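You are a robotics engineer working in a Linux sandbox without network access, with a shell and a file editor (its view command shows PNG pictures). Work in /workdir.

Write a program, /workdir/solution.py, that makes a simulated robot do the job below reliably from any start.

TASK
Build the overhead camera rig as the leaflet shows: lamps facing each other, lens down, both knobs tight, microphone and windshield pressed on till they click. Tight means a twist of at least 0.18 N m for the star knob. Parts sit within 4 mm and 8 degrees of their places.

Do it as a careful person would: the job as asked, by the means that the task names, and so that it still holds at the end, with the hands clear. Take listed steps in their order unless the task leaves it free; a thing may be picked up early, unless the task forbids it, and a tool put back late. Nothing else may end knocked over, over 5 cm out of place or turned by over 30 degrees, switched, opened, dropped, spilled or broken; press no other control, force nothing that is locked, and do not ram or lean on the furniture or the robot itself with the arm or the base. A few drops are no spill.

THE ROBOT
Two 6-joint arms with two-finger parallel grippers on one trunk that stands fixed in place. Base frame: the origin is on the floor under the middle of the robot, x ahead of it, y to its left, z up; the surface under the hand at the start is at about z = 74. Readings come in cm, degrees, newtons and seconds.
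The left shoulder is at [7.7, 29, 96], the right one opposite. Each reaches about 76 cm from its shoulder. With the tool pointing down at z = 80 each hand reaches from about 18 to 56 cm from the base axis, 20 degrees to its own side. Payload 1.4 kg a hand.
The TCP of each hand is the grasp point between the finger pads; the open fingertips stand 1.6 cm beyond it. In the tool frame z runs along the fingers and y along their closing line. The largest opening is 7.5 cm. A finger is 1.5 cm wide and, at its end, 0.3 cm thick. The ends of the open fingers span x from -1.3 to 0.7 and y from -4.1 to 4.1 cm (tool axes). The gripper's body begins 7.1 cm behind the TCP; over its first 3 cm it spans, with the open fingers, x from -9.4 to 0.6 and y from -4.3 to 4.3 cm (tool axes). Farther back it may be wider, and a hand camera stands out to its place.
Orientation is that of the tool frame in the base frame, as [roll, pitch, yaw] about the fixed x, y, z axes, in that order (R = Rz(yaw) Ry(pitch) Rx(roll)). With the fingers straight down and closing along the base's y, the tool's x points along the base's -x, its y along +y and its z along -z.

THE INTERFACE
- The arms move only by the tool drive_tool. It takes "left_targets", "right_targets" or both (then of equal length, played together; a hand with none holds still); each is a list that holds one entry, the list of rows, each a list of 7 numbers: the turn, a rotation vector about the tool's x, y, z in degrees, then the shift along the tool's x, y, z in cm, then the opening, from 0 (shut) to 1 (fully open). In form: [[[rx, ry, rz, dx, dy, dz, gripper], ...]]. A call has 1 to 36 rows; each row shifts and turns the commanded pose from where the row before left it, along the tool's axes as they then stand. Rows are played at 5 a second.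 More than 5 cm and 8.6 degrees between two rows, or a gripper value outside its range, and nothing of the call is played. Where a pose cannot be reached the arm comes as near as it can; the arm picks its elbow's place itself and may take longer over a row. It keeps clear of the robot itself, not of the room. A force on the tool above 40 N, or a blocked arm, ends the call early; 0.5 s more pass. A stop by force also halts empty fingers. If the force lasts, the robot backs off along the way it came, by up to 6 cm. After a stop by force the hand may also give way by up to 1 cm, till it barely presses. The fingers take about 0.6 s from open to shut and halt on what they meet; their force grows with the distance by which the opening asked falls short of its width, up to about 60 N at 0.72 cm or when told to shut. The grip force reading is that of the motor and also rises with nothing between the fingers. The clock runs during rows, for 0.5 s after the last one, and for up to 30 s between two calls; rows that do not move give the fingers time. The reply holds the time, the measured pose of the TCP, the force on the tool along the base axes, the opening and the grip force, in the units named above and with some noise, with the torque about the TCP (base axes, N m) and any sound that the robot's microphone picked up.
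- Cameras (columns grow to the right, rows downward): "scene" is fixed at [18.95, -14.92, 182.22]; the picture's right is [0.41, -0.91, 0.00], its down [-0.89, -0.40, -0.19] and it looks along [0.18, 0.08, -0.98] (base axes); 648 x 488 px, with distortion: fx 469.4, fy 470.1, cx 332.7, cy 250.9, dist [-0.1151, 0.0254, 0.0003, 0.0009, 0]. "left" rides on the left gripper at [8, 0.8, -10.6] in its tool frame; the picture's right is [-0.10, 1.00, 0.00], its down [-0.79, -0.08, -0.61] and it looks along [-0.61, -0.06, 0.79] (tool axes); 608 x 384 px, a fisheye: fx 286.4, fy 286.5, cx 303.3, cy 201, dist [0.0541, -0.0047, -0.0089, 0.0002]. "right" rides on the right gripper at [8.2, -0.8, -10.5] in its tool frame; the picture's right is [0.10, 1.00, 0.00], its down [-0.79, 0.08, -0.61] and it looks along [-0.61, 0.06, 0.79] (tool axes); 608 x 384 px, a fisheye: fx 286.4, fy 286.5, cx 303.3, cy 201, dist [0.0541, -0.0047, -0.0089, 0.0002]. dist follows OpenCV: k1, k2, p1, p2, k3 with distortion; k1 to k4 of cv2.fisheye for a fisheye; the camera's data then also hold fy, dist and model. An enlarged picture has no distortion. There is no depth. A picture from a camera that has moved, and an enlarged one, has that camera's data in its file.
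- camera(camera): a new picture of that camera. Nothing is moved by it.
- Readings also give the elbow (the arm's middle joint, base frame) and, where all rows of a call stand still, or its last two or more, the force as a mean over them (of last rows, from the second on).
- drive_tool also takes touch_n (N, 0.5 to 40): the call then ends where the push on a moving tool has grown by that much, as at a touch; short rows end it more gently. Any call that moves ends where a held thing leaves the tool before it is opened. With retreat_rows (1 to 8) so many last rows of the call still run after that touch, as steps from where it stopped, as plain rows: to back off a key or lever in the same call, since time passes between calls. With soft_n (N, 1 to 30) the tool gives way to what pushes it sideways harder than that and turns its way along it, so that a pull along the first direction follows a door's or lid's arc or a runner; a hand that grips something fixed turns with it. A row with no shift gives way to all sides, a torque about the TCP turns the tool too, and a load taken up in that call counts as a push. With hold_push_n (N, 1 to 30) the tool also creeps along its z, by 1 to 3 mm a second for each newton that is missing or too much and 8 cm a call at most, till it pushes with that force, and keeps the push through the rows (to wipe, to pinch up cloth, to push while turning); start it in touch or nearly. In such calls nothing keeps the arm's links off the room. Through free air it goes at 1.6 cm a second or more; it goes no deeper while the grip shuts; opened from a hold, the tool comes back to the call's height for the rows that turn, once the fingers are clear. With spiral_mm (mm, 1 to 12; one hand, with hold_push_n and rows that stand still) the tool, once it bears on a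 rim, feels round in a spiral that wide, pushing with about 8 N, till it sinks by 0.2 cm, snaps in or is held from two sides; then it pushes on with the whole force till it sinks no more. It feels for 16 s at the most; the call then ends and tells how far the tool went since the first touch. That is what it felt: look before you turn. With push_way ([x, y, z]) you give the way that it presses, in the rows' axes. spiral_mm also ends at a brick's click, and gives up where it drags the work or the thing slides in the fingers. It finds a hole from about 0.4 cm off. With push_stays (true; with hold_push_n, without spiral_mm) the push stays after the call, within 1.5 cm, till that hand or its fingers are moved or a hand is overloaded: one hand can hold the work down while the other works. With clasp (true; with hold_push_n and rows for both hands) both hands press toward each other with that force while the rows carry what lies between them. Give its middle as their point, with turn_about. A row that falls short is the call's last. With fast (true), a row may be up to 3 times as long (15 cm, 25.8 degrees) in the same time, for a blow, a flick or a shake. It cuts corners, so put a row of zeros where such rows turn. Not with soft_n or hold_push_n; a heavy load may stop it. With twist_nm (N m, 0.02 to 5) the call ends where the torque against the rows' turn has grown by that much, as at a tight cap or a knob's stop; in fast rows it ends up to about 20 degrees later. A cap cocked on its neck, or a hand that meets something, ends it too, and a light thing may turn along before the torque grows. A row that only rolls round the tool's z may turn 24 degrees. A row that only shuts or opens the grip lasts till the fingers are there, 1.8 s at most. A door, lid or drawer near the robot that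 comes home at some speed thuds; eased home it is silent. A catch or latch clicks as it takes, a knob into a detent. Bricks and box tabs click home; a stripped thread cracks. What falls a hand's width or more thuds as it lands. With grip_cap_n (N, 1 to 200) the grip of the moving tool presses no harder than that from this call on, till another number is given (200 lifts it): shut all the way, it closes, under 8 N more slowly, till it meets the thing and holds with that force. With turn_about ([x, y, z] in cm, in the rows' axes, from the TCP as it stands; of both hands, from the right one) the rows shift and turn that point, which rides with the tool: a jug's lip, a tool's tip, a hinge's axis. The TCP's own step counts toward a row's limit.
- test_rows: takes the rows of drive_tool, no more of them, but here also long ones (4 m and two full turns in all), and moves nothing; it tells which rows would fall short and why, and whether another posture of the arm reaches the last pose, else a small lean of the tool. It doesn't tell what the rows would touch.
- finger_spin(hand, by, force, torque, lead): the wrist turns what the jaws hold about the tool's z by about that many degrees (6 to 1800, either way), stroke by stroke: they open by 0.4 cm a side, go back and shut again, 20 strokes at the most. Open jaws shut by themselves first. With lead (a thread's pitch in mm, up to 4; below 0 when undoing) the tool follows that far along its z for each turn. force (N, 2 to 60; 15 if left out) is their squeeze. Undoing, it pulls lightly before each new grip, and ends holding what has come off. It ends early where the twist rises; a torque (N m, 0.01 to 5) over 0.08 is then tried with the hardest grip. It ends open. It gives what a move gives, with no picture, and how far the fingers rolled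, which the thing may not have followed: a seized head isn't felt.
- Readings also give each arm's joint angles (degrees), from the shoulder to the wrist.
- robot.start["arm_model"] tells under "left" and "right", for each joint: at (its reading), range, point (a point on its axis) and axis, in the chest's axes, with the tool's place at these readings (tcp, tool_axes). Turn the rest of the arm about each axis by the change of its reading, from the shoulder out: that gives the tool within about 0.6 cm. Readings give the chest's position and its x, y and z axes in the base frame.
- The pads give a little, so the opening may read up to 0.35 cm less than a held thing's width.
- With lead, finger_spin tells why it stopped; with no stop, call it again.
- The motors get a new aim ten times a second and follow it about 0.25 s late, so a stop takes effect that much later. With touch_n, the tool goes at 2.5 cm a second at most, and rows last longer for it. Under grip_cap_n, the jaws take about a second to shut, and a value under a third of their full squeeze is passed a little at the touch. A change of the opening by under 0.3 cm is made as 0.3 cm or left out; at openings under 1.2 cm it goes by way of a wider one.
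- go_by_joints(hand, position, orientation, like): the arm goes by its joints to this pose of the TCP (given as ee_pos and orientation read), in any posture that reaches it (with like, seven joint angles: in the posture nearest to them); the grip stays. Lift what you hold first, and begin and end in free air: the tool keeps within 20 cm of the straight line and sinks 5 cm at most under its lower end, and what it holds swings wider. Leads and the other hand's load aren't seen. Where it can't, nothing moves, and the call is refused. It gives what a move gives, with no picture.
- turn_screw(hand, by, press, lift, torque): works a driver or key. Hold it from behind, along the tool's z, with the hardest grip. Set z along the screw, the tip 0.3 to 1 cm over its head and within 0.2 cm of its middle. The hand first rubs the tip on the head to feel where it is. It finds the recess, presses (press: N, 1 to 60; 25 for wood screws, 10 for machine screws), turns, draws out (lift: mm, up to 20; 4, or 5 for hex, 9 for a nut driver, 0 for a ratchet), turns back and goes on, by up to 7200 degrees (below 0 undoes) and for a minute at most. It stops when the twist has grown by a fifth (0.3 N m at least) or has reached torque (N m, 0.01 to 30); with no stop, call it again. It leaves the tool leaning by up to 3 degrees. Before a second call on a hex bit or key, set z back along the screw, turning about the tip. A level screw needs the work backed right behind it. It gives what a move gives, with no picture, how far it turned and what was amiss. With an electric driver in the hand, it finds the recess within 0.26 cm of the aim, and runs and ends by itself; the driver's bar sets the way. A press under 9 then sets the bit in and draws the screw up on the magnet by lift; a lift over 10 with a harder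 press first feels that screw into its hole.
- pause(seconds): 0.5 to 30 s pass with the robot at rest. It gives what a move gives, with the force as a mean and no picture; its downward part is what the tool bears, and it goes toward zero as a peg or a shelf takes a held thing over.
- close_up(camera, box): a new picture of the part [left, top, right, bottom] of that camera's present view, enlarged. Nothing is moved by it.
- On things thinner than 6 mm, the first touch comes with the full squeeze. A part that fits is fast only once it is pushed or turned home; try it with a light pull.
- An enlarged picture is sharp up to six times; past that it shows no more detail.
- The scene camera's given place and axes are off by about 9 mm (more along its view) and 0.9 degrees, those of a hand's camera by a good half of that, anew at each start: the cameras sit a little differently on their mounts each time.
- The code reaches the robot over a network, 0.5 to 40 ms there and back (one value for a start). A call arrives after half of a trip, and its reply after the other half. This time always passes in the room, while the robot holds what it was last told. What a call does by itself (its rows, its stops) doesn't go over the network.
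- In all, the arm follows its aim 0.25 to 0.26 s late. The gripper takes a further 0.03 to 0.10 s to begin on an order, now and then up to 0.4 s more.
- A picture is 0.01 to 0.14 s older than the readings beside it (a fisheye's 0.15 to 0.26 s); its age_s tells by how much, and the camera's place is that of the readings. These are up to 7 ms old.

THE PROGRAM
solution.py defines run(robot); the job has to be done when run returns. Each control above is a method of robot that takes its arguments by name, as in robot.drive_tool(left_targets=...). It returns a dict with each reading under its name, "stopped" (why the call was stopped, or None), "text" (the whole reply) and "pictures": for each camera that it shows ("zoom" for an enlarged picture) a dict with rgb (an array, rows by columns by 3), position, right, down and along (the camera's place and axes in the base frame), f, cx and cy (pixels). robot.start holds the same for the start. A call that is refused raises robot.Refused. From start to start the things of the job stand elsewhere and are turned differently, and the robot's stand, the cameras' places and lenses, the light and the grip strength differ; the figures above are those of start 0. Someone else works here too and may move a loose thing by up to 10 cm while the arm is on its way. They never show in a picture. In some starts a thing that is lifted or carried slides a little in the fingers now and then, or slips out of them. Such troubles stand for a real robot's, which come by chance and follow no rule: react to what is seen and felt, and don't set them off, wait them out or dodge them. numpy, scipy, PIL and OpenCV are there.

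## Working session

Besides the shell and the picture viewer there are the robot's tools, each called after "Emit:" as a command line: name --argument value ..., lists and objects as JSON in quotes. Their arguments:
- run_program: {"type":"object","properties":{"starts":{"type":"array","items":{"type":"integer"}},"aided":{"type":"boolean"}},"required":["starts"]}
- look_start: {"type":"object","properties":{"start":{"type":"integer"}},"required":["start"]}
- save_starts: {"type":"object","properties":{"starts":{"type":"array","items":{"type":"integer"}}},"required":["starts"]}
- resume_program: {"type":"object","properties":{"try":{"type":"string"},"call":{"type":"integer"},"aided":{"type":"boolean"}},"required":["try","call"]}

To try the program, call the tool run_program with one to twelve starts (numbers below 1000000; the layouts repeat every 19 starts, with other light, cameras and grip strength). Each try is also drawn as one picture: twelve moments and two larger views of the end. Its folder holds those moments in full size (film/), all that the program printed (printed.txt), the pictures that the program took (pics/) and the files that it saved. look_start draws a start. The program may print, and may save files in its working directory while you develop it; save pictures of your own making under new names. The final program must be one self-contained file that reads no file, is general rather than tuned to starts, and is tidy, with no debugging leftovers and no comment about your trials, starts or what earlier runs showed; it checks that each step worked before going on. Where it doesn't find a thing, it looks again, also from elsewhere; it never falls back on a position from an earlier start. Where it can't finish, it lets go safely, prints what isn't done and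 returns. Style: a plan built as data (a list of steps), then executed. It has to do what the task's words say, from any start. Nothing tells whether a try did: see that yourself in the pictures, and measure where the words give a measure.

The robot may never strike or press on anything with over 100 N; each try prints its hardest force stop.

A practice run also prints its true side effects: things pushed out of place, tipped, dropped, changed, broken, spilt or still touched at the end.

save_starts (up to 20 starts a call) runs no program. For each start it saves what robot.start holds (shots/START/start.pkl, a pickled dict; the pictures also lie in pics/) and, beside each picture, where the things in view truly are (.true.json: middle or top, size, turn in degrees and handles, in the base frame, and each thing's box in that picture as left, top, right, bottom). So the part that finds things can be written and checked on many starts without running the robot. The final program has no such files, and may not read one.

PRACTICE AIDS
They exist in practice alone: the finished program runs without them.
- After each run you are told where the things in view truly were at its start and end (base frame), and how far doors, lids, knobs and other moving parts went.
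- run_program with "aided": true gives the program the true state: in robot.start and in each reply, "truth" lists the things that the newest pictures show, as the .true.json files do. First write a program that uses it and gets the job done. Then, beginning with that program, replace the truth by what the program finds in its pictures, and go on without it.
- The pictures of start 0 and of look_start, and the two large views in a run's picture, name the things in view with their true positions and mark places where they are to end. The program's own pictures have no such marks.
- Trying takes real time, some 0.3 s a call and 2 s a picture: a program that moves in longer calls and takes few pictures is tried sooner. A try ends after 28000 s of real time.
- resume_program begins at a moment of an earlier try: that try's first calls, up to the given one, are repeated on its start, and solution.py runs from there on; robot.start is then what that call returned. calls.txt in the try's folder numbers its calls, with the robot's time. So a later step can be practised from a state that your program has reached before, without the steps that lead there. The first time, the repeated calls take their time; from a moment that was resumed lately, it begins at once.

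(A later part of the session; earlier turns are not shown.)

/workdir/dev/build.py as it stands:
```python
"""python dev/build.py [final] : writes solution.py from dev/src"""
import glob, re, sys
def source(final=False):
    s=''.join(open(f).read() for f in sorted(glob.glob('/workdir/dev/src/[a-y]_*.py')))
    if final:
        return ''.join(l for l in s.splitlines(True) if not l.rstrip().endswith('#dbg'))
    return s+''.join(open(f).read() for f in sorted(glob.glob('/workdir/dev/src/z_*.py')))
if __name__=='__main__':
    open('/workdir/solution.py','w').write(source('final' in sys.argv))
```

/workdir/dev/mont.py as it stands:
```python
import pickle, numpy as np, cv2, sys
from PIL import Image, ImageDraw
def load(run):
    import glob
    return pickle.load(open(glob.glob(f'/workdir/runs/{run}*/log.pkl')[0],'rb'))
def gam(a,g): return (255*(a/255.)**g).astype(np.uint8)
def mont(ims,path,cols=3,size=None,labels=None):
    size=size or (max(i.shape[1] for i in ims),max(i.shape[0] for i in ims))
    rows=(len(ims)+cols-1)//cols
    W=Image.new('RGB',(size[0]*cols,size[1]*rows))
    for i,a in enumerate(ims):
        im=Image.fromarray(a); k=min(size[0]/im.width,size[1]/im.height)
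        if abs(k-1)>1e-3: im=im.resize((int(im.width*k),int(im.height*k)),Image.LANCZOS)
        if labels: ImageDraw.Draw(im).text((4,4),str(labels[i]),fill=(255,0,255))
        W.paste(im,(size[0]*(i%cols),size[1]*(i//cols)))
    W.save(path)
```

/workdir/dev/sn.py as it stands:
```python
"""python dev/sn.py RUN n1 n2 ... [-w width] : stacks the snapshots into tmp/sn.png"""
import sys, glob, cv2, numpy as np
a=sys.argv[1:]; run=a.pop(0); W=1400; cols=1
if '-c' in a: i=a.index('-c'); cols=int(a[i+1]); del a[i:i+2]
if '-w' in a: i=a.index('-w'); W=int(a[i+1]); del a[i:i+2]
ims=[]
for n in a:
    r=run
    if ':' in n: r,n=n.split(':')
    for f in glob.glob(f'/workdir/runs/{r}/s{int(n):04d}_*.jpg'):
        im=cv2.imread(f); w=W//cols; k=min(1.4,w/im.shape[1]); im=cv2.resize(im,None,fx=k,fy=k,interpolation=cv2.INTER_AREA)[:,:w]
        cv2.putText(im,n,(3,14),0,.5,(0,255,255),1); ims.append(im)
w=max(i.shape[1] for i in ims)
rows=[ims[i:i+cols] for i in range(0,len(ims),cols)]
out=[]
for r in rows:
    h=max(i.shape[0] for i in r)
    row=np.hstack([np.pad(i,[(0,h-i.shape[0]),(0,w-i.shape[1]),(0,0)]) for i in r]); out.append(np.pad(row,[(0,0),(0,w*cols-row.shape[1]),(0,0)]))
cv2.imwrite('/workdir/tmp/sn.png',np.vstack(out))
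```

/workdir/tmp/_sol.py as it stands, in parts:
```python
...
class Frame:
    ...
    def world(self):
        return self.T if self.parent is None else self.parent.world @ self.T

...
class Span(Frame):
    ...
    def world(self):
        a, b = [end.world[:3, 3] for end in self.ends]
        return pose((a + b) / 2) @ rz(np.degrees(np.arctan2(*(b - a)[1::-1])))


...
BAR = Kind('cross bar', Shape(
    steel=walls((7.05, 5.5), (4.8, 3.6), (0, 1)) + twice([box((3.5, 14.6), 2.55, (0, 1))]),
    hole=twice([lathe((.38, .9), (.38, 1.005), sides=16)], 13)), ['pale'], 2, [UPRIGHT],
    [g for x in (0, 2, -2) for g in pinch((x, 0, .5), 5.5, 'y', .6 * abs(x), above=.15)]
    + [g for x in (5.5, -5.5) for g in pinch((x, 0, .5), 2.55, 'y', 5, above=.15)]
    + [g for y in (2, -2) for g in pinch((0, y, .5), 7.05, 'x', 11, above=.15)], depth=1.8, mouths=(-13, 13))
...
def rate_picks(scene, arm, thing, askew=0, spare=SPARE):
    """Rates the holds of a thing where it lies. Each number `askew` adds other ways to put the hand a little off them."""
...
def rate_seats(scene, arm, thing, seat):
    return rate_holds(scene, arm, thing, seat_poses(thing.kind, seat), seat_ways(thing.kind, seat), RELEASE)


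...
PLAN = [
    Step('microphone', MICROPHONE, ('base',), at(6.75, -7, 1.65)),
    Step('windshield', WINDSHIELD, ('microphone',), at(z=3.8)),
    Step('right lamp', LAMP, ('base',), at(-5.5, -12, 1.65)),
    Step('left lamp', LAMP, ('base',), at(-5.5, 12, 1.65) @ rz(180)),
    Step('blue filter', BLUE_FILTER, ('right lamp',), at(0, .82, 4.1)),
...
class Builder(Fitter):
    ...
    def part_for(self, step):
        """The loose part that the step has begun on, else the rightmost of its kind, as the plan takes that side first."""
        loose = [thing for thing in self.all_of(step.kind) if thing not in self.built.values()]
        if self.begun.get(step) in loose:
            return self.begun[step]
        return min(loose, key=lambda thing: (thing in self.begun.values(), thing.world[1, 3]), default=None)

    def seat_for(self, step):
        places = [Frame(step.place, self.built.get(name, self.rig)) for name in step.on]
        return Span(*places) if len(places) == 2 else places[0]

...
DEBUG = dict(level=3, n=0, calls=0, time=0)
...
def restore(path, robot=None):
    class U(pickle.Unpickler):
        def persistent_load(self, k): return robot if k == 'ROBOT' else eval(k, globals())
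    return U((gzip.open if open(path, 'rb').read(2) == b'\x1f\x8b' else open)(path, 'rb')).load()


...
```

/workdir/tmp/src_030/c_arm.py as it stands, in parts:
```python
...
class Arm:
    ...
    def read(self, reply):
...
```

```bash
cd /workdir && cat dev/src/e_find.py; sed -n 221,252p dev/src/d_lens.py
```

```text
# ---------------------------------------------------------------------------- finding things

# Ranges of log brightness, log red/green and log blue/green, each relative to the table's.
CLASSES = {
    'table': ((-.75, .5), (-.055, .055), (-.055, .055)), 'black': ((-4, -.58), (-.1, .45), (-.2, .35)),
    'pale': ((-.6, 2), (.06, .33), (-.1, .25)), 'pink': ((-.4, 1), (.42, .8), (-.12, .15)),
    'red': ((-2, 0), (.75, 3), (-.4, .4)), 'yellow': ((-1, 1), (.2, .6), (-3, -.6)),
    'wood': ((-1.3, .4), (.25, .85), (-.9, -.13)), 'blue': ((-2, 1), (-2, .35), (.26, 3)),
    'plate': ((-1, -.15), (.15, .27), (.08, .19))}
CELL = .5
FLOOR_PLAN = np.arange(15, 85, CELL), np.arange(-72, 66, CELL)


def hidden(view, arms):
    """A mask of the pixels in which the robot may be in the way."""
    pixels = grid(*[np.arange(0, n, 4) + 1.5 for n in view.lens.size[::-1]])[..., ::-1]
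    camera, own = view.camera.world, view.lens.rays(pixels.reshape(-1, 2))
    rays = own @ camera[:3, :3].T
    mask = (cast(view.hand, camera[:3, 3], rays)[3] >= 0) | (own[:, 2] < .52)
    for arm in arms:
        if arm is not view.arm:
            centres, radii = arm.bulk()[:, :3] - camera[:3, 3], arm.bulk()[:, 3]
            mask |= ((centres ** 2).sum(1) - np.maximum(rays @ centres.T, 0) ** 2 < radii ** 2).any(1)
    mask = ndimage.binary_dilation(mask.reshape(pixels.shape[:2]))
    return cv2.resize(mask.astype(np.float32), tuple(view.lens.size.tolist()))


def classify(view, arms):
    """An image with one channel for each colour class and a last one that tells where the room is seen."""
    seen = hidden(view, arms) < .1
    rgb = cv2.GaussianBlur(np.float32(view.rgb), (0, 0), .7) + 8
    features = np.log(np.dstack([rgb.mean(2), rgb[..., 0] / rgb[..., 1], rgb[..., 2] / rgb[..., 1]]))
    spots = view.pixels(grid(np.arange(28, 62), np.arange(-50, 50), [TABLE]).reshape(-1, 3))
    spots = spots[view.lens.shows(spots) & (sample(seen.astype(np.float32), spots) > .5)]
    tints = sample(features, spots)
    like = length(tints[::10, None, 1:] - tints[:, 1:]) < .05
    features -= np.median(tints[like[like.sum(1).argmax()]], axis=0)
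    masks = [cv2.inRange(features, *np.transpose(ranges)) > 0 for ranges in CLASSES.values()]
    return (np.dstack([*masks, seen]) & seen[..., None]).astype(np.uint8) * 255


def spot_rig(view):
    """Where a wide view alone puts the rig, going by its pink mat; None if it is not seen well."""
    count, labels, stats, _ = cv2.connectedComponentsWithStats(view.classes[..., list(CLASSES).index('pink')].copy())
    if count < 2:
        return None
    pixels = np.argwhere(labels == 1 + stats[1:, cv2.CC_STAT_AREA].argmax())[:, ::-1]
    eye, rays = view.camera.world[:3, 3], view.lens.rays(pixels) @ view.camera.world[:3, :3].T
    points = eye + rays * (TABLE + MAT - eye[2]) / np.minimum(rays[:, 2:], -.1)
    middle, (width, depth), yaw = cv2.minAreaRect(points[:, :2].astype(np.float32))
    yaw = (yaw + 90 * (width > depth) + 90) % 180 - 90
    best, support = None, .55
    for nudge in (0, 6, -6):
        rig = Thing(BASE, at(*middle, TABLE) @ rz(yaw + nudge) @ at(.57))
        result = fit([view], [rig], [], {rig: spread(rig, 3, 5)}, (2.5, 1.6, 1, .6, .4, .25, .15))
        if result.support[rig] > support:
            best, support = rig.T, result.support[rig]
    return best


class Evidence:
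    """For each cell of the space above the table: the share of the wide views that show each colour class there.

    The rig's base counts as a raised part of the table."""

    def __init__(self, views, rig):
        self.views = views
        self.cells = grid(*FLOOR_PLAN, TABLE + CELL * np.arange(18)).astype(np.float32)
        self.on_rig = rig.shape.distance(apply(inv(rig.world), self.cells[:, :, 1])) < 0
        self.cells[self.on_rig] += MAT * UP
        self.taken = np.zeros(self.cells.shape[:3], bool)
        votes = np.zeros((*self.taken.shape, len(CLASSES) + 1), np.float32)
        for view, (cells, tally) in product(views, zip(self.cells, votes)):
            pixels = view.pixels(cells)
            weight = view.lens.shows(pixels) / length(cells - view.camera.world[:3, 3]) ** 2
            tally += sample(view.classes, pixels) * np.float32(weight)[..., None]
        self.share = dict(zip(CLASSES, np.moveaxis(votes[..., :-1] / (votes[..., -1:] + .005), -1, 0)))
        plate = self.on_rig[..., None] * self.share['plate']
        self.share['table'] += self.on_rig[..., None] * self.share['pink'] + plate
        self.share.update({name: (self.share[name] - plate).clip(0) for name in ('black', 'pale')})
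        bare = np.argwhere(ndimage.binary_opening(self.share['table'][..., 0] > .5, np.ones((7, 7))))
        outline = cv2.convexHull(bare[:, ::-1].astype(np.int32))
        top = cv2.fillConvexPoly(np.zeros(self.taken.shape[:2], np.uint8), outline, 1)
        self.top = ndimage.binary_erosion(top, iterations=2)[..., None]

    def take(self, thing):
        """Marks the cells that a known thing accounts for."""
        near = length(self.cells - thing.middle) < thing.shape.radius + 1
        self.taken[near] |= thing.shape.distance(apply(inv(thing.world), self.cells[near])) < .6

    def best_views(self, point, count=7):
        """The nearest of the views that show a point."""
        def shown(view):
            pixel = view.pixels(point[None])
            return view.lens.shows(pixel, 8)[0] and sample(view.classes, pixel)[0, -1] > 127
        return sorted(filter(shown, self.views), key=lambda view: length(view.camera.world[:3, 3] - point))[:count]

    def guesses(self, kind, count=8):
        """Places where the cells within a thing would have its colours and those around it the table's.

        Gives a score and the likely poses for each of the best places."""
        pad, (nx, ny) = int(kind.shape.radius / CELL) + 5, self.cells.shape[:2]
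        free = ~self.taken & self.top
        free[self.on_rig, :2] = free[self.on_rig, 2:3]
        inner = sum(self.share[name] for name in kind.colours).clip(0, 1) * free
        inner *= np.sqrt((2.5 * ndimage.maximum_filter(self.share[kind.colours[0]], 3)).clip(0, 1))
        outer = np.maximum(np.maximum.accumulate((2 * self.share['table']).clip(0, 1), axis=2), .7 * ~free)
        inner, outer = [np.pad(np.moveaxis(a, 2, 0), [(0, 0), (pad, pad), (pad, pad)]) for a in (inner, outer)]

        def mean(layers, points):
            cells = np.round(points / CELL).astype(int) + [pad, pad, 0]
            return sum(layers[k, i:i + nx, j:j + ny] for i, j, k in cells) / len(cells)

        scores, yaws, random = [], [], np.random.default_rng(0)
        for rest in kind.rests:
            corners = apply(rest, kind.shape.bounds)
            low, high = corners.min(0) - [1.5, 1.5, 0], np.minimum(corners.max(0) + 1.5, [99, 99, 8.5])
            points = random.uniform(low, high, (6000, 3))
            distance = kind.shape.outside(apply(inv(rest), points))
            within, around = points[distance < -.1][:90], points[(distance > .8) & (distance < 1.5)][:60]
            turns = np.arange(0, kind.period(rest), min(20, 45 / kind.shape.radius))
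            stack = [mean(inner, apply(rz(a), within)) * mean(outer, apply(rz(a), around)) for a in turns]
            scores.append(np.max(stack, 0).ravel())
            yaws.append(turns[np.argmax(stack, 0)].ravel())
        scores, spots = np.array(scores) * self.top.ravel(), self.cells[:, :, 0].reshape(-1, 3)
        for _ in range(count):
            near = length(spots - spots[scores.max(0).argmax()]) < 3
            best = (scores * near).argmax(1)
            yield scores.max(), [pose(spots[i]) @ rz(yaw[i] + flip) @ rest
                                 for i, score, yaw, rest in zip(best, scores, yaws, kind.rests)
                                 if score[i] > .8 * scores.max()
                                 for flip in (0, 180) if not flip or kind.folds % 2 or abs(rest[2, 2]) < .99]
            scores[:, near] = 0

    def clutter(self):
        """The height of whatever else stands in each column of cells, and where the table is bare."""
        clear = self.share['table'] > .15
        bare = clear[..., 0] | ndimage.binary_dilation(self.taken.any(2), iterations=4)
        bare = ~ndimage.binary_opening(~bare, np.ones((2, 2)))
        on_table = np.maximum.accumulate(ndimage.binary_opening(bare, np.ones((5, 5))), axis=0)
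        things = on_table & ~bare
        height = np.where(clear.any(2), CELL * clear.argmax(2), 14.0) * things
        labels = ndimage.label(height > 9)[0]
        leaflet = (labels > 0) & (np.bincount(labels.ravel())[labels] > 150 / CELL ** 2)
        height[leaflet] = np.minimum(1.5 + 2.1 * CELL * np.cumsum(leaflet, axis=0), 35)[leaflet]
        height[:, ~on_table.any(0)] = 99
        return height, bare & on_table


def best_fit(views, things, others, priors, reaches, poses, enough=1.0):
    """Fits with the first thing starting from each of several poses, and keeps the best outcome.

    It ends once every picture bears the thing out `enough`. Gives the fit, and the poses that did nearly as well."""
    thing, starts, trials = things[0], {frame: frame.T for frame in priors}, []
    for thing.T in poses:
        for frame, T in starts.items():
            frame.T = T
        result = fit(views, things, others, {**priors, thing: thing.stance(thing)}, reaches)
        trials.append((result.support[thing] + .02 * (not trials), result, {frame: frame.T for frame in (thing, *priors)}))
        if result.poorest[thing] > enough:
            break
    note('      trials', np.array([trial[0] for trial in trials[:14]]), level=3 + (len(trials) < 2))  #dbg
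    trials.sort(key=lambda trial: -trial[0])
    support, result, ends = trials[0]
    for frame, T in ends.items():
        frame.T = T
    return result, [ends[thing] for other, _, ends in trials[1:] if other > .7 * support]


def fit(views, things, others, priors, reaches=(.5, .2, .08, .05)):
    """Moves the frames in `priors` (frame: covariance) till the things' edges lie on those in the pictures."""
    frames = list(priors)
    starts = [frame.T for frame in frames]
    prior = linalg.block_diag(*[np.linalg.inv(priors[frame]) for frame in frames])
    for reach in reaches:
        found = [e for view in views for thing in things if (e := view.edges(thing, [*things, *others]))]
        for edges in found:
            edges.match(reach)
        for relax in (.5, .3, .2, .12):
            H, b = np.zeros_like(prior), np.zeros(len(prior))
            for edges in found:
                misses, J = edges.misses(), edges.jacobian(frames)
                tolerance = max(relax * edges.width, 1.5 * edges.noise)
                if relax == .5:
                    tolerance += np.median(np.abs(misses))
                weight = edges.weight / (1 + (misses / tolerance) ** 2) ** 2 / edges.noise ** 2
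                weight *= min(1, 50 / len(misses))
                H, b = H + J.T @ (J * weight[:, None]), b + J.T @ (misses * weight)
            drift = np.concatenate([delta(start, frame.T) for start, frame in zip(starts, frames)])
            for frame, step in zip(frames, np.linalg.solve(H + prior, b - prior @ drift).reshape(-1, 6)):
                frame.T = frame.T @ motion(step)
    support, clearest, poorest = {}, {}, {}
    for thing in things:
        own = [edges for edges in found if edges.thing is thing]
        hits, counts = np.array([(0, 0)] + [(edges.hits().sum(), len(edges.points)) for edges in own]).T
        support[thing], clearest[thing] = hits.sum() / (counts.sum() + 5), (hits / (counts + 15)).max()
        poorest[thing] = min([clearest[thing]] + [edges.weakest() for edges in own])
    information = {frame: H[6 * i:6 * i + 6, 6 * i:6 * i + 6] for i, frame in enumerate(frames)}
    return Fit(support, clearest, poorest, information)
```

```bash
cd /workdir && sed -n 453,478p runs/031_start151/log.txt | cut -c1-220; python dev/sn.py 031_start151 534 538 -c 2 -w 900; cat dev/lib.py dev/dry.py
```

```text
[530 570s] == cross bar
[530 570s]    checkpoint
[531 574s]    lookout right 587 1.15 1.0 25.17
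[533 577s]    locate right 0.81 [ 0.06  0.01  0.01 -0.1  -0.15 -0.29]
[534 577s]    measure cross bar [0.79 0.93] 0.79 moved [ 0.05 -0.04  0.01 -0.03  0.    0.06] right [-0.07 -0.    0.06 -0.01  0.03  0.17]
[534 577s]    leg right 15.09 width 7.05 lean 30.03 30.0 hold [-0.   -2.2   1.84] via None
[537 580s]    locate right 0.92 [ 0.06 -0.02 -0.05  0.15  0.   -0.03]
[538 580s]    measure cross bar [0.89 0.9 ] 0.83 moved [ 0.02  0.02  0.01 -0.08  0.08 -0.2 ] right [-0.04 -0.    0.17  0.02 -0.14  0.05]
[539 582s]       settle [ -3.89  -4.4  -10.05] 1.41 [-2.8 -1.2  3.7]
[540 583s]       settle [-4.   -3.71 -9.44] 1.44 [-2.2  0.8  9.3]
[541 585s]       blocked [ -8.63  -8.21 -20.27] [-2.2 -1.4  2.3]
[541 585s] MISHAP the hand has met something
[541 585s]    checkpoint
[541 585s]    lookout right 587 1.2 1.0 25.17
[543 587s]    locate right 0.84 [ 0.15  0.09 -0.06 -0.04 -0.11 -0.04]
[544 587s]    measure cross bar [0.78 0.93] 0.78 moved [ 0.35 -0.75  0.01 -0.02 -0.01  1.21] right [-0.12  0.02  0.11  0.1   0.03  0.02]
[544 587s]    leg right 20.97 width 7.05 lean 30.14 30.0 hold [-0.   -2.2   1.84] via None
[547 590s]    locate right 0.93 [-0.03 -0.01  0.1   0.09  0.   -0.05]
[548 590s]    measure cross bar [0.88 0.91] 0.79 moved [ 0.03 -0.    0.01 -0.05 -0.01 -0.13] right [-0.01  0.02  0.07  0.02 -0.05  0.11]
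[549 592s]       settle [-1.64 -3.68 -9.46] 0.69 [-2.4 -0.7  3.4]
[550 594s]       settle [-7.15 -5.2  -9.1 ] 2.23 [-1.2  0.6  5.4]
[551 595s]       settle [-6.78 -5.77 -8.09] 2.06 [-2.9 -0.6 10.2]
[552 597s]       blocked [-12.4  -15.   -15.92] [ 0.3 -0.5  1. ]
[552 597s] MISHAP the hand has met something
[552 597s]    checkpoint
[591 641s]       trials [0.83 0.82 0.79 0.81 0.83 0.75 0.75 0.81]
import sys, pickle, time, json
sys.path[:0]=['/workdir/dev','/workdir/tmp']
from build import source
open('/workdir/tmp/_sol.py','w').write(source())
exec(compile(source(),'/workdir/tmp/_sol.py','exec'))
exec(open('/workdir/dev/mont.py').read())
from truth import truth
np.set_printoptions(precision=2,suppress=True,linewidth=190)
def start(s): return pickle.load(open(f'/workdir/shots/{s}/start.pkl','rb'))
KINDS={'square post':POST,'video lamp':LAMP,'orange filter':ORANGE_FILTER,'blue filter':BLUE_FILTER,'cross bar':BAR,'camera cradle':CRADLE,'little camera':CAMERA,'star knob':KNOB,'microphone':MICROPHONE,'windshield':WINDSHIELD,'rig base':BASE,'filter block':FILTER_BLOCK,'post block':POST_BLOCK}
BASES={5:(41.5,4),11:(51.5,-6),16:(46.5,-6)}
def true_thing(t):
    k=KINDS[t['name']]; c=t['centre']; y=t['yaw']
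    if k is MICROPHONE and t['tilt']>45: T=at(c[0],c[1],TABLE)@rz(y+177)@k.rests[0]
    elif k is WINDSHIELD and t['tilt']>45: T=at(c[0],c[1],TABLE)@rz(y)@k.rests[0]
    else: T=at(c[0],c[1],t['foot_top_z'][0])@rz(y+{LAMP:180,BASE:90}.get(k,0))
    return Thing(k,T)
def true_things(s):
    th=[true_thing(t) for t in truth(s) if t['name'] in KINDS]
    if not any(t.kind is BASE for t in th): th.append(Thing(BASE,at(*BASES[s%19],TABLE)))
    if not any(t.kind is POST_BLOCK for t in th):
        P=[t.T for t in th if t.kind is POST]; T=P[0].copy(); T[:3,3]=(P[0][:3,3]+P[1][:3,3])/2-[0,0,.6]; th.append(Thing(POST_BLOCK,T))
    if not any(t.kind is FILTER_BLOCK for t in th):
        P=[t.T for t in th if t.kind in(BLUE_FILTER,ORANGE_FILTER)]; T=P[0].copy(); T[:3,3]=(P[0][:3,3]+P[1][:3,3])/2-[0,0,.6]; th.append(Thing(FILTER_BLOCK,T))
    return th
exec(open('/workdir/dev/shapefit.py').read())
def start_view(s,n):
    C={**pickle.load(open('/workdir/tmp/camsa.pkl','rb')),**pickle.load(open('/workdir/tmp/camsb.pkl','rb'))}
    st=start(s); a=Arm(n,st); a.camera.T=C[s,n][2]; v=View(st['pictures'][n],a).freeze(); v.camera.T=C[s,n][0]; v.good=C[s,n][1]
    return v
DEBUG['file']=False
import glob
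def got(run,name,i=-1): return restore(sorted(glob.glob(f'/workdir/runs/{run}/{name}_*.pkl'),key=lambda p:int(p.split('_')[-1][:-4]))[i])
exec(open('/workdir/dev/lib.py').read())
DEBUG['level']=0
HAVE={int(p.split('_')[-1][:-4])%19:p for p in glob.glob('/workdir/tmp/stock_*.pkl')}
def builder(s):
    if s in HAVE:
        b=restore(HAVE[s])
    else:
        b=Builder.__new__(Builder); b.arms=[Arm(n,start(s)) for n in ('left','right')]; b.scene=Scene(b.arms); b.built={}; b.letdowns=[]
        b.scene.things=true_things(s); b.rig=b.all_of(BASE)[0]
        for t in b.scene.things:
            if t.kind is not BASE: t.stance=on_table
            if t.kind in BLOCK_OF: t.attach(b.all_of(BLOCK_OF[t.kind])[0]); t.stance=in_slot
        xy=grid(*FLOOR_PLAN); h=np.zeros(xy.shape[:2]); leaf=[t for t in truth(s) if t['name']=='leaflet']
        if leaf:
            c=leaf[0]['centre']; d=xy[...,0]-(c[0]-9.5); h=np.where((d>0)&(abs(xy[...,1]-c[1])<22),np.minimum(1.5+2.1*d,35),0)
        h[xy[...,1]>b.rig.T[1,3]+51]=10
        b.scene.furnish(h,(h==0)&(xy[...,0]>17.5)&(xy[...,1]>b.rig.T[1,3]-52)); b.leaf=bool(leaf)
    for t in b.scene.things: t.shape=t.kind.shape
    b.begun={}; b.scene.shunned=[]
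    for a in b.arms: a.q=PARK; a.correct(a.bent_pose())
    return b
def plan(b,thing,step,direct=True):
    with b.foresee(step): seat=b.seat_for(step).world
    return plan_carry(b.scene,thing,seat,lambda:b.foresee(step),direct),seat
def way(b,arm,T):
    g=PARK if T is None else arm.solve(T); t=time.time()
    try: p,m=plan_path(b.scene,arm,g); r='' if m==MARGIN else f'~{m}'
    except Mishap: r=f'[NOWAY {b.scene.clearance(arm,np.array([arm.q,g]),arm.gap,load=arm.held)}]'
    arm.q=g; arm.correct(arm.bent_pose()); b.t+=time.time()-t
    return r
def carry(b,thing,leg,seat):
    arm=leg.arm; arm.gap=min(7.5,leg.gap); b.scene.other(arm).q=ASIDE; arm.q=PARK
    r=way(b,arm,backed(standoff(thing.shape,leg.hold,arm.gap))(leg.pick))
    arm.q=arm.solve(raised(3+(thing.stance is in_slot))(leg.pick)); arm.correct(arm.bent_pose()); arm.gap=leg.width
    arm.held,thing.parent,thing.T=thing,arm.tool,inv(leg.hold); k=thing.kind
    if leg.stopover is None: P=b.best_pose(arm,seat_poses(k,seat),seat_ways(k,seat)); h=k.depth+2.5
    else: P=b.best_pose(arm,combine(leg.stopover,k.symmetries),[raised(3)]); h=3
    r+=','+way(b,arm,raised(h)(P)@leg.hold)
    arm.held,thing.parent,thing.T=None,None,P; arm.gap=min(7.5,leg.width+1.15)
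    arm.q=arm.solve(backed(standoff(thing.shape,leg.hold,arm.gap))(P@leg.hold)); arm.correct(arm.bent_pose())
    r+=','+way(b,arm,None)
    return '' if r==',,' else '('+r+')'
def dry(s):
    b=builder(s); out=[]; b.t=0; t0=time.time()
    for step in PLAN:
        for later,thing in b.shut_in(step):
            leg,_=plan(b,thing,later,False); out.append(f'<{later.name} {leg.cost:.0f}>')
            if leg.arm: thing.T,thing.parent,thing.stance=leg.stopover,None,on_table
        thing=b.part_for(step); txt=''
        for k in range(3):
            leg,seat=plan(b,thing,step); txt+=f'{leg.cost:.0f}'+(leg.arm.name[0] if leg.arm else '')
            if leg.arm: txt+=carry(b,thing,leg,seat)
            if leg.stopover is None: break
            thing.T,thing.parent,thing.stance=leg.stopover,None,on_table
        out.append(txt if leg.arm else f'!!{step.name}{txt}{thing.middle[:2].round()}')
        thing.T,thing.parent,thing.stance=seat,None,in_place; b.built[step.name]=thing
    print(s,'*' if s in HAVE else ' ' if b.leaf else '?',' '.join(out),f'({time.time()-t0:.0f}s, paths {b.t:.0f}s)',flush=True)
if __name__=='__main__' and len(sys.argv)>1:
    for s in eval(sys.argv[1]): dry(s)
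```

View /workdir/tmp/sn.png

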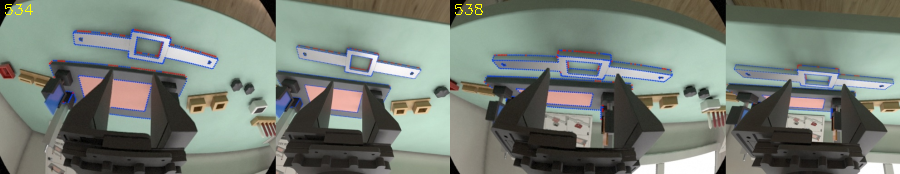

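```bash
cd /workdir && cat > /tmp/f.py <<'E'
exec(open('/workdir/dev/lib.py').read())
DEBUG['level']=0
b=restore('runs/031_start151/cp_530.pkl')[0]
for t in b.scene.things: t.shape=t.kind.shape
step=PLAN[8]; bar=b.part_for(step)
print(bar.world[:3,3], np.degrees(np.arctan2(bar.world[1,0],bar.world[0,0])), b.rig.T[:3,3])
G,w,c=BAR.holds
seat=b.seat_for(step).world
for arm in b.arms:
  s=rate_seats(b.scene,arm,bar,seat).cost
  for spare in (1.8,.9):
    p=rate_picks(b.scene,arm,bar,0,spare).cost
    for W in np.unique(w):
        m=w==W
        i=np.flatnonzero(m)[np.argmin((p+c)[m])]
        print(arm.name,spare,W,'pick',p[m].min().round(1),'p+c',(p+c)[m].min().round(1),G[i,:3,3],'all',(p+c+s)[m].min().round(1))
E
OMP_NUM_THREADS=1 python /tmp/f.py; sed -n 1,242p dev/src/c_arm.py
```

```text
[41.43 -4.45 73.99] 87.54011162732421 [ 55.56 -10.75  74.  ]
left 1.8 2.55 pick 2.1 p+c 8.0 [-5.6   0.    1.85] all inf
left 1.8 5.5 pick 2.1 p+c 3.1 [-0.14  0.    1.86] all inf
left 1.8 7.05 pick 2.1 p+c 14.1 [-0.   -2.14  1.86] all inf
left 0.9 2.55 pick 4.1 p+c 10.0 [-5.6   0.    1.85] all inf
left 0.9 5.5 pick 4.1 p+c 5.1 [-0.14  0.    1.86] all inf
left 0.9 7.05 pick 4.1 p+c 16.1 [-0.   -2.14  1.86] all inf
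right 1.8 2.55 pick 2.1 p+c 8.0 [5.4  0.   1.85] all inf
right 1.8 5.5 pick 2.2 p+c 3.3 [-0.23  0.    1.8 ] all inf
right 1.8 7.05 pick 2.2 p+c 14.1 [-0.   -2.14  1.86] all 15.1
right 0.9 2.55 pick 4.1 p+c 10.0 [5.4  0.   1.85] all inf
right 0.9 5.5 pick 4.2 p+c 5.3 [-0.23  0.    1.8 ] all inf
right 0.9 7.05 pick 4.2 p+c 16.1 [-0.   -2.14  1.86] all 17.1


# -------------------------------------------------------------------------------------- arms

JOINT_LOW = np.array([-148, -88, 22, -88, 15, -118])
JOINT_HIGH = np.array([173, 118, 145, 88, 165, 118])
STIFFNESS = np.radians([80, 80, 80, 10, 10, 10])        # N m per degree by which a joint is held off its aim
FRICTION = np.array([.15, .25, .3, .3, .35, .3])        # how far each joint trails its aim in free air
FULL_GAP = 7.5


def links(side, q):
    """The frames of the six links and of the tool, for one set of joint angles or for many."""
    q = np.moveaxis(q, -1, 0)
    frames = [at(6, 30 * side, 96) @ rz(-side * q[0])]
    for joint in (at(2) @ ry(q[1]), at(z=26.4) @ ry(q[2] - 90), at(24.5, 0, 6) @ ry(q[3]),
                  at(7.4) @ rz(side * (q[4] - 90)), rx(-side * q[5]), at(16.63, 0, -4.4) @ ry(90)):
        frames.append(frames[-1] @ joint)
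    return frames


def joints_for(side, T):
    """Inverse kinematics. A pose out of reach gives a straight elbow, which lies outside the limits."""
    wrist = apply(T, [-4.4, 0, -16.63]) - [6, 30 * side, 96]
    bearing = np.degrees(np.arctan2(wrist[..., 1], wrist[..., 0]))
    R = rz(-bearing) @ T @ ry(-90)
    pitch = (np.arctan2(-R[..., 2, 0], R[..., 0, 0]) + np.pi / 2) % (2 * np.pi) - np.pi / 2
    yaw, roll = np.arcsin(np.clip(R[..., 1, 0], -1, 1)), np.arctan2(-R[..., 1, 2], R[..., 1, 1])
    out = length(wrist[..., :2]) - 2 - 7.4 * np.cos(pitch)
    up = wrist[..., 2] + 7.4 * np.sin(pitch)
    upper, fore = 26.4, np.hypot(24.5, 6)
    bend = np.arccos(np.clip((out ** 2 + up ** 2 - upper ** 2 - fore ** 2) / (2 * upper * fore), -1, 1))
    shoulder = np.arctan2(out, up) - np.arctan2(fore * np.sin(bend), upper + fore * np.cos(bend))
    elbow = bend + np.arctan2(6, 24.5)
    return np.degrees(np.stack([-side * np.radians(bearing), shoulder, elbow, pitch - shoulder - elbow + np.pi / 2,
                                np.pi / 2 + side * yaw, -side * roll], -1))


def slack(q):
    """The distance to the nearest joint limit."""
    return np.minimum(q - JOINT_LOW, JOINT_HIGH - q).min(-1)


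def joint_axes(side):
    """For each link: about which of its axes it turns, and which way."""
    return [(2, -side), (1, 1), (1, 1), (1, 1), (2, side), (0, -side)]


def joint_torques(side, q, point, force):
    """The torques that exert a force at a point."""
    return np.array([sign * np.cross(point - T[:3, 3], force) @ T[:3, axis] / 100
                     for T, (axis, sign) in zip(links(side, q), joint_axes(side))])


def gravity_torques(side, q):
    frames = links(side, q)
    masses = [(1.47, (0, 0, 13)), (.98, (12, 0, 5.4)), (.47, (5, 0, 5)), (.4, (2, 0, 0)), (.75, (8.5, 0, -.3))]
    total, moment, weight = np.zeros(np.shape(q)), 0, 0
    for j in range(5, 0, -1):
        mass, centre = masses[j - 1]
        moment, weight = moment + mass * apply(frames[j], centre), weight + mass
        axis, sign = joint_axes(side)[j]
        lever = moment - weight * frames[j][..., :3, 3]
        total[..., j] = sign * (np.cross(lever, -.0981 * UP) * frames[j][..., :3, axis]).sum(-1)
    return total


def finger_shape(gap):
    sections = [box((-.57, .64), (0, .29), (1.58, 1.58)), box((-2.96, .85), (.01, .63), (-1.36, -1.36)),
                box((-7.3, .95), (.24, 2.52), (-6.2, -6.2))]
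    return Shape(black=twice([np.vstack(sections[:2]), np.vstack(sections[1:])], y=max(gap, .02) / 2))


def palm_shape(gap):
    """The rest of the hand, roughly: it only serves to tell what is hidden."""
    return Shape(black=twice([box((-9.4, 1.1), (.05, 2.7), (-7, -4.6))], y=max(gap, .02) / 2)
                 + [box((-9.4, 1.1), 9, (-8.6, -6.2)), lathe((3, -19), (3, -8), sides=8) - [4.4, 0, 0]])


def finger_balls(gap):
    """Balls (x, y, z, radius) that fill the fingers. For many gaps, a set of balls for each."""
    rows = [(1.45, .15, -.6, 3), (.7, .2, -1.2, 3), (0, .25, -1.7, 4), (-.8, .3, -2.3, 4), (-1.7, .35, -3, 4),
            (-2.8, .6, -3.9, 4), (-4.2, .9, -5.3, 4), (-5.8, 1.55, -8.4, 5)]
    balls = np.array([(x, side * (r - .03 * min(z, 0)), z, r) for z, r, heel, count in rows
                      for x in np.linspace(heel, min(.45, .95 - r), count) for side in (1, -1)])
    return balls + np.multiply.outer(gap, np.sign(balls) * [0, .5, 0, 0])


PALM_BALLS = [(x, y, -8.2, 1.9) for x in (-8.2, -5.7, -3.1, -.6) for y in (-3.1, 0, 3.1)] + [
    (-4.4, 0, z, 4) for z in (-11, -14, -17)] + [(x, 0, -12.2, 1.3) for x in (.5, 3, 5.5)]
LINK_BALLS = {2: [(x, 0, 6, 4.8) for x in (6, 12, 18, 24.5)], 3: [(7.4, 0, 6.5, 5), (3.5, 0, 3, 4.5)]}


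class Arm:
    """One arm: where its tool truly is for given motor readings, learnt from what its camera sees."""

    # Uncertainty of the arm's footing (6), joint zeros (6), sag per N m (6) and camera mount (6).
    PRIOR = np.array([1.5, 1.5, 1.5, 1.5, 1.5, 1.5] + [2.5] * 6 + [.01, .1, .1, .25, .6, .3] + [.6] * 3 + [1] * 3)
    USUAL = np.array([0] * 12 + [0, .07, .07, .2, .5, 0] + [0] * 6, float)
    # How far a single pose strays from the learnt model.
    STRAY = np.array([.08] * 3 + [.15] * 3)

    def __init__(self, name, start):
        self.name, self.side = name, 1 if name == 'left' else -1
        self.lens = Lens(start['pictures'][name])
        self.errors, self.doubt = self.USUAL.copy(), np.diag(self.PRIOR ** 2)
        self.sightings, self.mount_sighting = [], None
        self.correction = np.eye(4)
        self.tool = Frame(np.eye(4))
        self.fingers, self.palm = Frame(np.eye(4), self.tool), Frame(np.eye(4), self.tool)
        self.held, self.opening, self.gap = None, 1.0, None
        self.aim, self.lead = None, np.zeros(6)     # the motors' aim as a pose, and how far friction keeps it ahead
        self.located = False                        # whether the hand's pose has been seen since it last travelled
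        self.read(start)
        self.given_mount = inv(self.reading) @ self.lens.given_pose
        self.camera = Frame(self.given_mount, self.tool)

    def read(self, reply):
        R = Rotation.from_euler('xyz', reply[self.name + '_orientation'], degrees=True).as_matrix()
        self.reading = pose(reply[self.name + '_ee_pos'], R)
        self.q = joints_for(self.side, self.reading)
        self.force = np.array(reply[self.name + '_force'])  #dbg
        self.torque = np.array(reply[self.name + '_torque'])
        if self.aim is None or reply.get('stopped'):
            self.aim = self.reading
        ahead = joints_for(self.side, self.aim) - self.q
        self.lead = np.clip(ahead, -FRICTION, FRICTION)
        self.strain = STIFFNESS * (ahead - self.lead)
        self.tool.T = self.correction @ self.bent_pose()
        gap = reply[self.name + '_finger_gap']
        if self.gap is None or abs(gap - self.gap) > .02:
            self.gap, self.fingers.shape, self.palm.shape = gap, finger_shape(gap), palm_shape(gap)

    def footing(self, errors):
        foot = at(6, 30 * self.side, 96)
        return foot @ motion(errors[:6]) @ inv(foot)

    def true_links(self, q, errors=None):
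        errors = self.errors if errors is None else errors
        bent = q + errors[6:12] + errors[12:18] * gravity_torques(self.side, q)
        return [self.footing(errors) @ frame for frame in links(self.side, bent)]

    def true_pose(self, q, errors=None):
        return self.true_links(q, errors)[-1]

    def bent_pose(self):
        """The tool's present pose by the model, with the arm bent by what it presses on."""
        return self.true_pose(self.q - self.errors[12:18] * self.strain)

    def feel_free(self):
        """Takes it that the hand touches nothing, so that only friction keeps the joints from their aim."""
        self.aim, self.strain = links(self.side, self.q + self.lead)[-1], np.zeros(6)
        self.tool.T = self.correction @ self.bent_pose()

    def solve(self, T):
        """The motor angles that bring the tool to the true pose T."""
        bent = joints_for(self.side, inv(self.correction @ self.footing(self.errors)) @ T)
        q = bent - self.errors[6:12]
        for _ in range(2):
            q = bent - self.errors[6:12] - self.errors[12:18] * gravity_torques(self.side, q)
        return q

    def slack(self, q):
        return np.minimum(slack(q), slack(q + self.errors[6:12]))

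    def balls(self, q, gap, load=None):
        """Balls that fill the hand, its load and the forearm, for each set of joint angles."""
        frames = self.true_links(q)
        lens = apply(self.given_mount, [0, 0, -1.5])
        groups = [(frames[6], finger_balls(gap)), (frames[6], np.array(PALM_BALLS + [(*lens, 2.7)]))]
        groups += [(frames[j], np.array(balls)) for j, balls in LINK_BALLS.items()]
        if load is not None:
            balls = load.shape.outline()
            groups.append((frames[6] @ load.T, balls))
        placed = []
        for frame, balls in groups:
            centres = apply(self.correction @ frame, balls[..., :3])
            placed.append(np.concatenate([centres, np.broadcast_to(balls[..., 3:], centres.shape[:-1] + (1,))], -1))
        return np.concatenate(placed, -2)

    def room_for(self, load, q):
        """The least distance between the load and the arm's own upper arm, for each set of joint angles."""
        frames = self.true_links(q)
        points = apply(inv(frames[1]) @ frames[6] @ load.T, load.shape.outline()[:, :3])
        return length(points - points.clip(0, [0, 0, 26.4])).min(-1) - 6

    def bulk(self):
        """A few large balls that enclose the arm as it stands."""
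        frames = self.true_links(self.q)
        parts = {1: [(0, 0, z, 6) for z in (9, 18, 26.4)], **LINK_BALLS,
                 6: [(-1, 0, -1, 5.2), (-4.4, 0, -7, 8), (-4.4, 0, -15, 5), (7, 0, -11.5, 4.5)]}
        return np.array([(*apply(frames[j], ball[:3]), ball[3]) for j, balls in parts.items() for ball in balls])

    def screen(self):
        """Balls that fill what of the arm may hide things from the other arm's camera, but for the fingers."""
        fingers = len(finger_balls(self.gap))
        return np.vstack([self.balls(self.q, self.gap)[fingers:], self.bulk()[:3]])

    def camera_pose(self, q, errors):
        return self.true_pose(q, errors) @ self.given_mount @ motion(errors[18:])

    def camera_jacobian(self, q, onward=np.eye(4)):
        """How a frame that rides on the camera moves with each of the errors."""
        here = self.camera_pose(q, self.errors) @ onward
        moved = [self.camera_pose(q, self.errors + 1e-3 * step) @ onward for step in np.eye(24)]
        return np.stack([delta(here, there) for there in moved], -1) * 1e3

    def uncertainty(self, onward):
        """The covariance of the present pose of a frame that rides on the camera."""
        J = self.camera_jacobian(self.q, onward)
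        return 2 * (J @ self.doubt @ J.T + np.diag(self.STRAY ** 2))

    def pixels(self, points):
        return self.lens.project(apply(inv(self.camera.world), points))

    def learn(self):
        """Fits the arm's errors to all sightings: motor angles, the camera's pose there, and its covariance."""
        for _ in range(3):
            H = np.diag(self.PRIOR ** -2.0)
            b = H @ (self.USUAL - self.errors)
            if self.mount_sighting:
                seen, covariance = self.mount_sighting
                weight = np.linalg.inv(covariance)
                H[18:, 18:] += weight
                b[18:] += weight @ (delta(self.given_mount, seen) - self.errors[18:])
            if self.sightings:
                q, seen, covariance = map(np.array, zip(*self.sightings))
                misses, J = delta(self.camera_pose(q, self.errors), seen), self.camera_jacobian(q)
                weights = np.linalg.inv(covariance + np.diag(self.STRAY ** 2))
                surprise = np.einsum('ni,nij,nj->n', misses, weights, misses)
                weights /= (1 + surprise / max(20, 3 * np.median(surprise)))[:, None, None]
                H += np.einsum('nia,nij,njb->ab', J, weights, J, optimize=True)
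                b += np.einsum('nia,nij,nj->a', J, weights, misses, optimize=True)
            self.doubt = np.linalg.inv(H)
            self.errors = self.errors + self.doubt @ b
        self.camera.T = self.given_mount @ motion(self.errors[18:])
        self.correct(self.bent_pose())

    def correct(self, T):
        """Takes T as the tool's present pose, and nearby poses as off by the same amount."""
        self.correction = T @ inv(self.bent_pose())
        self.tool.T = T
```

```bash
cd /workdir && grep -H "shut .* for 7.05\|shut .* for 6.7\|shut .* for 5.8" runs/0*/log.txt | cut -c1-100; grep -H "width 7.05" runs/0*/log.txt | cut -c1-130 | grep -v 151; sed -n 483,551p runs/031_start151/log.txt | grep "settle\|blocked\|measure\|leg" | cut -c1-200
```

```text
runs/026_start18/log.txt:[616 635s]    shut 7.11 for 7.05
runs/028_start11/log.txt:[950 1297s]    shut 5.75 for 5.8
runs/028_start15/log.txt:[1009 1399s]    shut 5.74 for 5.8
runs/029_start114/log.txt:[940 1252s]    shut 5.73 for 5.8
runs/029_start120/log.txt:[1006 1396s]    shut 5.76 for 5.8
runs/029_start121/log.txt:[914 1263s]    shut 5.74 for 5.8
runs/029_start122/log.txt:[864 1192s]    shut 5.76 for 5.8
runs/029_start122/log.txt:[1144 1539s]    shut 5.76 for 5.8
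runs/029_start126/log.txt:[1090 1434s]    shut 5.75 for 5.8
runs/029_start131/log.txt:[1512 1921s]    shut 5.74 for 5.8
runs/030_start116/log.txt:[1037 1662s]    shut 6.61 for 6.7
runs/030_start116/log.txt:[1084 1724s]    shut 5.74 for 5.8
runs/030_start117/log.txt:[1165 1890s]    shut 6.6 for 6.7
runs/030_start117/log.txt:[1210 1946s]    shut 5.75 for 5.8
runs/030_start122/log.txt:[932 1302s]    shut 5.74 for 5.8
runs/030_start123/log.txt:[1058 1673s]    shut 5.74 for 5.8
runs/030_start128/log.txt:[858 1216s]    shut 5.75 for 5.8
runs/030_start132/log.txt:[599 671s]    shut 0.0 for 7.05
runs/030_start132/log.txt:[618 694s]    shut 0.0 for 7.05
runs/030_start132/log.txt:[673 760s]    shut 0.0 for 7.05
runs/030_start132/log.txt:[691 782s]    shut 5.38 for 7.05
runs/030_start132/log.txt:[738 840s]    shut 7.2 for 7.05
runs/030_start132/log.txt:[1323 1806s]    shut 6.6 for 6.7
runs/030_start132/log.txt:[1388 1877s]    shut 5.75 for 5.8
runs/030_start133/log.txt:[555 593s]    shut 7.14 for 7.05
runs/030_start150/log.txt:[1009 1374s]    shut 5.76 for 5.8
runs/031_start143/log.txt:[1066 1517s]    shut 5.72 for 5.8
runs/031_start151/log.txt:[602 661s]    shut 0.0 for 7.05
runs/031_start151/log.txt:[617 681s]    shut 0.0 for 7.05
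runs/031_start151/log.txt:[667 744s]    shut 0.0 for 7.05
runs/031_start152/log.txt:[993 1390s]    shut 5.73 for 5.8
runs/031_start158/log.txt:[994 1424s]    shut 5.74 for 5.8
runs/031_start159/log.txt:[900 1267s]    shut 5.74 for 5.8
runs/031_start167/log.txt:[1220 1645s]    shut 5.74 for 5.8
runs/026_start18/log.txt:[607 623s]    leg right 8.18 width 7.05 lean 29.97 30.0 hold [-0.   -2.2   1.84] via None
runs/030_start132/log.txt:[590 660s]    leg right 8.24 width 7.05 lean 30.01 30.0 hold [-0.   -2.2   1.84] via None
runs/030_start132/log.txt:[609 680s]    leg right 8.21 width 7.05 lean 30.18 30.0 hold [-0.   -2.2   1.84] via None
runs/030_start132/log.txt:[664 750s]    leg right 12.17 width 7.05 lean 30.26 30.0 hold [-0.   -2.2   1.84] via None
runs/030_start132/log.txt:[682 768s]    leg right 16.31 width 7.05 lean 30.34 30.0 hold [-0.   -2.2   1.84] via None
runs/030_start132/log.txt:[729 828s]    leg right 11.99 width 7.05 lean 48.89 50.0 hold [-0.    1.69  1.64] via None
runs/030_start133/log.txt:[545 578s]    leg left 15.02 width 7.05 lean 14.97 15.0 hold [ 0.   -1.9   1.89] via [40. 26. 74.]
[594 650s]    leg right 20.13 width 7.05 lean 49.11 50.0 hold [-0.   -2.31  1.64] via None
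[598 654s]    measure cross bar [0.86 0.93] 0.52 moved [-0.06  0.14  0.    0.04  0.   -0.22] right [ 0.17 -0.02 -0.05  0.15 -0.14  0.04]
[599 656s]       settle [-4.21 -3.56 -6.01] 1.45 [-1.  -1.1  2. ]
[600 658s]       settle [-3.41 -3.95 -5.51] 1.3 [-1.3 -1.1  2.4]
[601 659s]       blocked [-6.23 -6.71 -8.09] [-0.2 -0.6 -1.5]
[607 666s]    measure cross bar [0.42 0.88] 0.33 moved [ 0.16 -0.64  0.   -0.01  0.02 -0.59] right [-0.01 -0.    0.06  0.06 -0.02 -0.01]
[609 666s]    measure cross bar [0.83 0.91] 0.73 moved [ 0.16 -0.97  0.   -0.02  0.   -2.23] right [-0.01  0.01  0.09  0.09 -0.06  0.01]
[609 666s]    leg right 26.44 width 7.05 lean 48.94 50.0 hold [-0.   -2.31  1.64] via None
[613 675s]    measure cross bar [0.89 0.91] 0.73 moved [-0.02  0.07  0.01 -0.18  0.03 -0.11] right [ 0.03 -0.    0.01  0.04 -0.03  0.03]
[614 677s]       settle [ 0.7  -1.04 -6.36] 0.62 [-5.8 -3.3  6.1]
[615 678s]       settle [ 0.69 -0.93 -5.76] 0.37 [-8.9 -4.9 14.4]
[616 680s]       blocked [ 1.82 -2.19 -7.35] [-1.3 -0.6  0.5]
[659 732s]    measure cross bar [0.85 0.92] 0.72 moved [ 0.07 -0.29  0.    0.    0.   -0.23] right [-0.01  0.    0.07  0.07 -0.03 -0.02]
[659 732s]    leg right 32.41 width 7.05 lean 49.14 50.0 hold [-0.   -2.31  1.64] via None
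[663 738s]    measure cross bar [0.89 0.92] 0.72 moved [-0.03  0.07  0.   -0.15  0.   -0.07] right [ 0.02 -0.01  0.    0.03 -0.    0.04]
[664 740s]       settle [ 3.15 -3.08 -5.57] 1.14 [-3.5 -2.6  4.3]
[665 741s]       settle [ 2.56 -2.97 -4.97] 1.04 [-10.5  -7.7  11.9]
[666 742s]       blocked [ 5.13 -5.31 -6.65] [-0.7 -0.8  1.2]
[672 749s]    measure cross bar [0.84 0.92] 0.7 moved [-0.17 -0.1   0.    0.01  0.    0.49] right [-0.   -0.    0.07  0.05 -0.04 -0.03]
[672 749s]    leg right 32.89 width 7.05 lean 30.54 30.0 hold [-0.   -2.2   1.84] via None
[676 754s]    measure cross bar [0.86 0.92] 0.8 moved [ 0.04 -0.02  0.    0.01 -0.01 -0.23] right [ 0.01  0.    0.04  0.03 -0.06  0.07]
[677 756s]       settle [-1.33 -3.11 -9.37] 0.86 [-3.2 -2.   3.2]
[678 757s]       settle [-1.03 -3.01 -8.58] 0.76 [-2.5  0.5  9.4]
[679 758s]       blocked [ -3.    -5.6  -15.97] [-1.3 -2.   0.1]
[715 803s]    measure cross bar [0.82 0.91] 0.71 moved [-0.03  0.01  0.    0.01  0.    0.42] right [-0.03 -0.01  0.08  0.05 -0.02 -0.05]
[715 803s]    leg right 22.09 width 7.05 lean 49.26 50.0 hold [-0.   -2.31  1.64] via None
[719 809s]    measure cross bar [0.92 0.9 ] 0.83 moved [ 0.01  0.11  0.01 -0.07  0.05 -0.33] right [ 0.03 -0.01  0.03 -0.   -0.07  0.05]
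[720 811s]       settle [ 8.83 -3.69 -8.  ] 1.84 [-8.3 -3.4  7.4]
[721 813s]       settle [ 7.78 -3.57 -7.84] 2.32 [-14.   -4.4  15.1]
[722 814s]       blocked [11.17 -5.15 -8.3 ] [-1.1  1.7  1.3]
[726 818s]    measure cross bar [0.82 0.92] 0.7 moved [-0.02 -0.11  0.    0.02 -0.01  0.31] right [-0.01 -0.    0.06  0.05 -0.02 -0.03]
[726 818s]    leg right 34.28 width 7.05 lean 49.31 50.0 hold [-0.   -2.31  1.64] via None
[730 824s]    measure cross bar [0.92 0.9 ] 0.85 moved [ 0.03  0.15 -0.   -0.03  0.05 -0.51] right [ 0.07 -0.06  0.02 -0.04 -0.12  0.18]
[731 827s]       settle [ 0.08 -4.57 -7.86] 0.76 [-2.8 -1.2  2.2]
[732 828s]       settle [-0.23 -4.28 -7.45] 0.83 [-5.2  1.4  9.1]
[733 829s]       blocked [ -3.44  -7.47 -13.8 ] [-4.3 -5.1  2. ]
```

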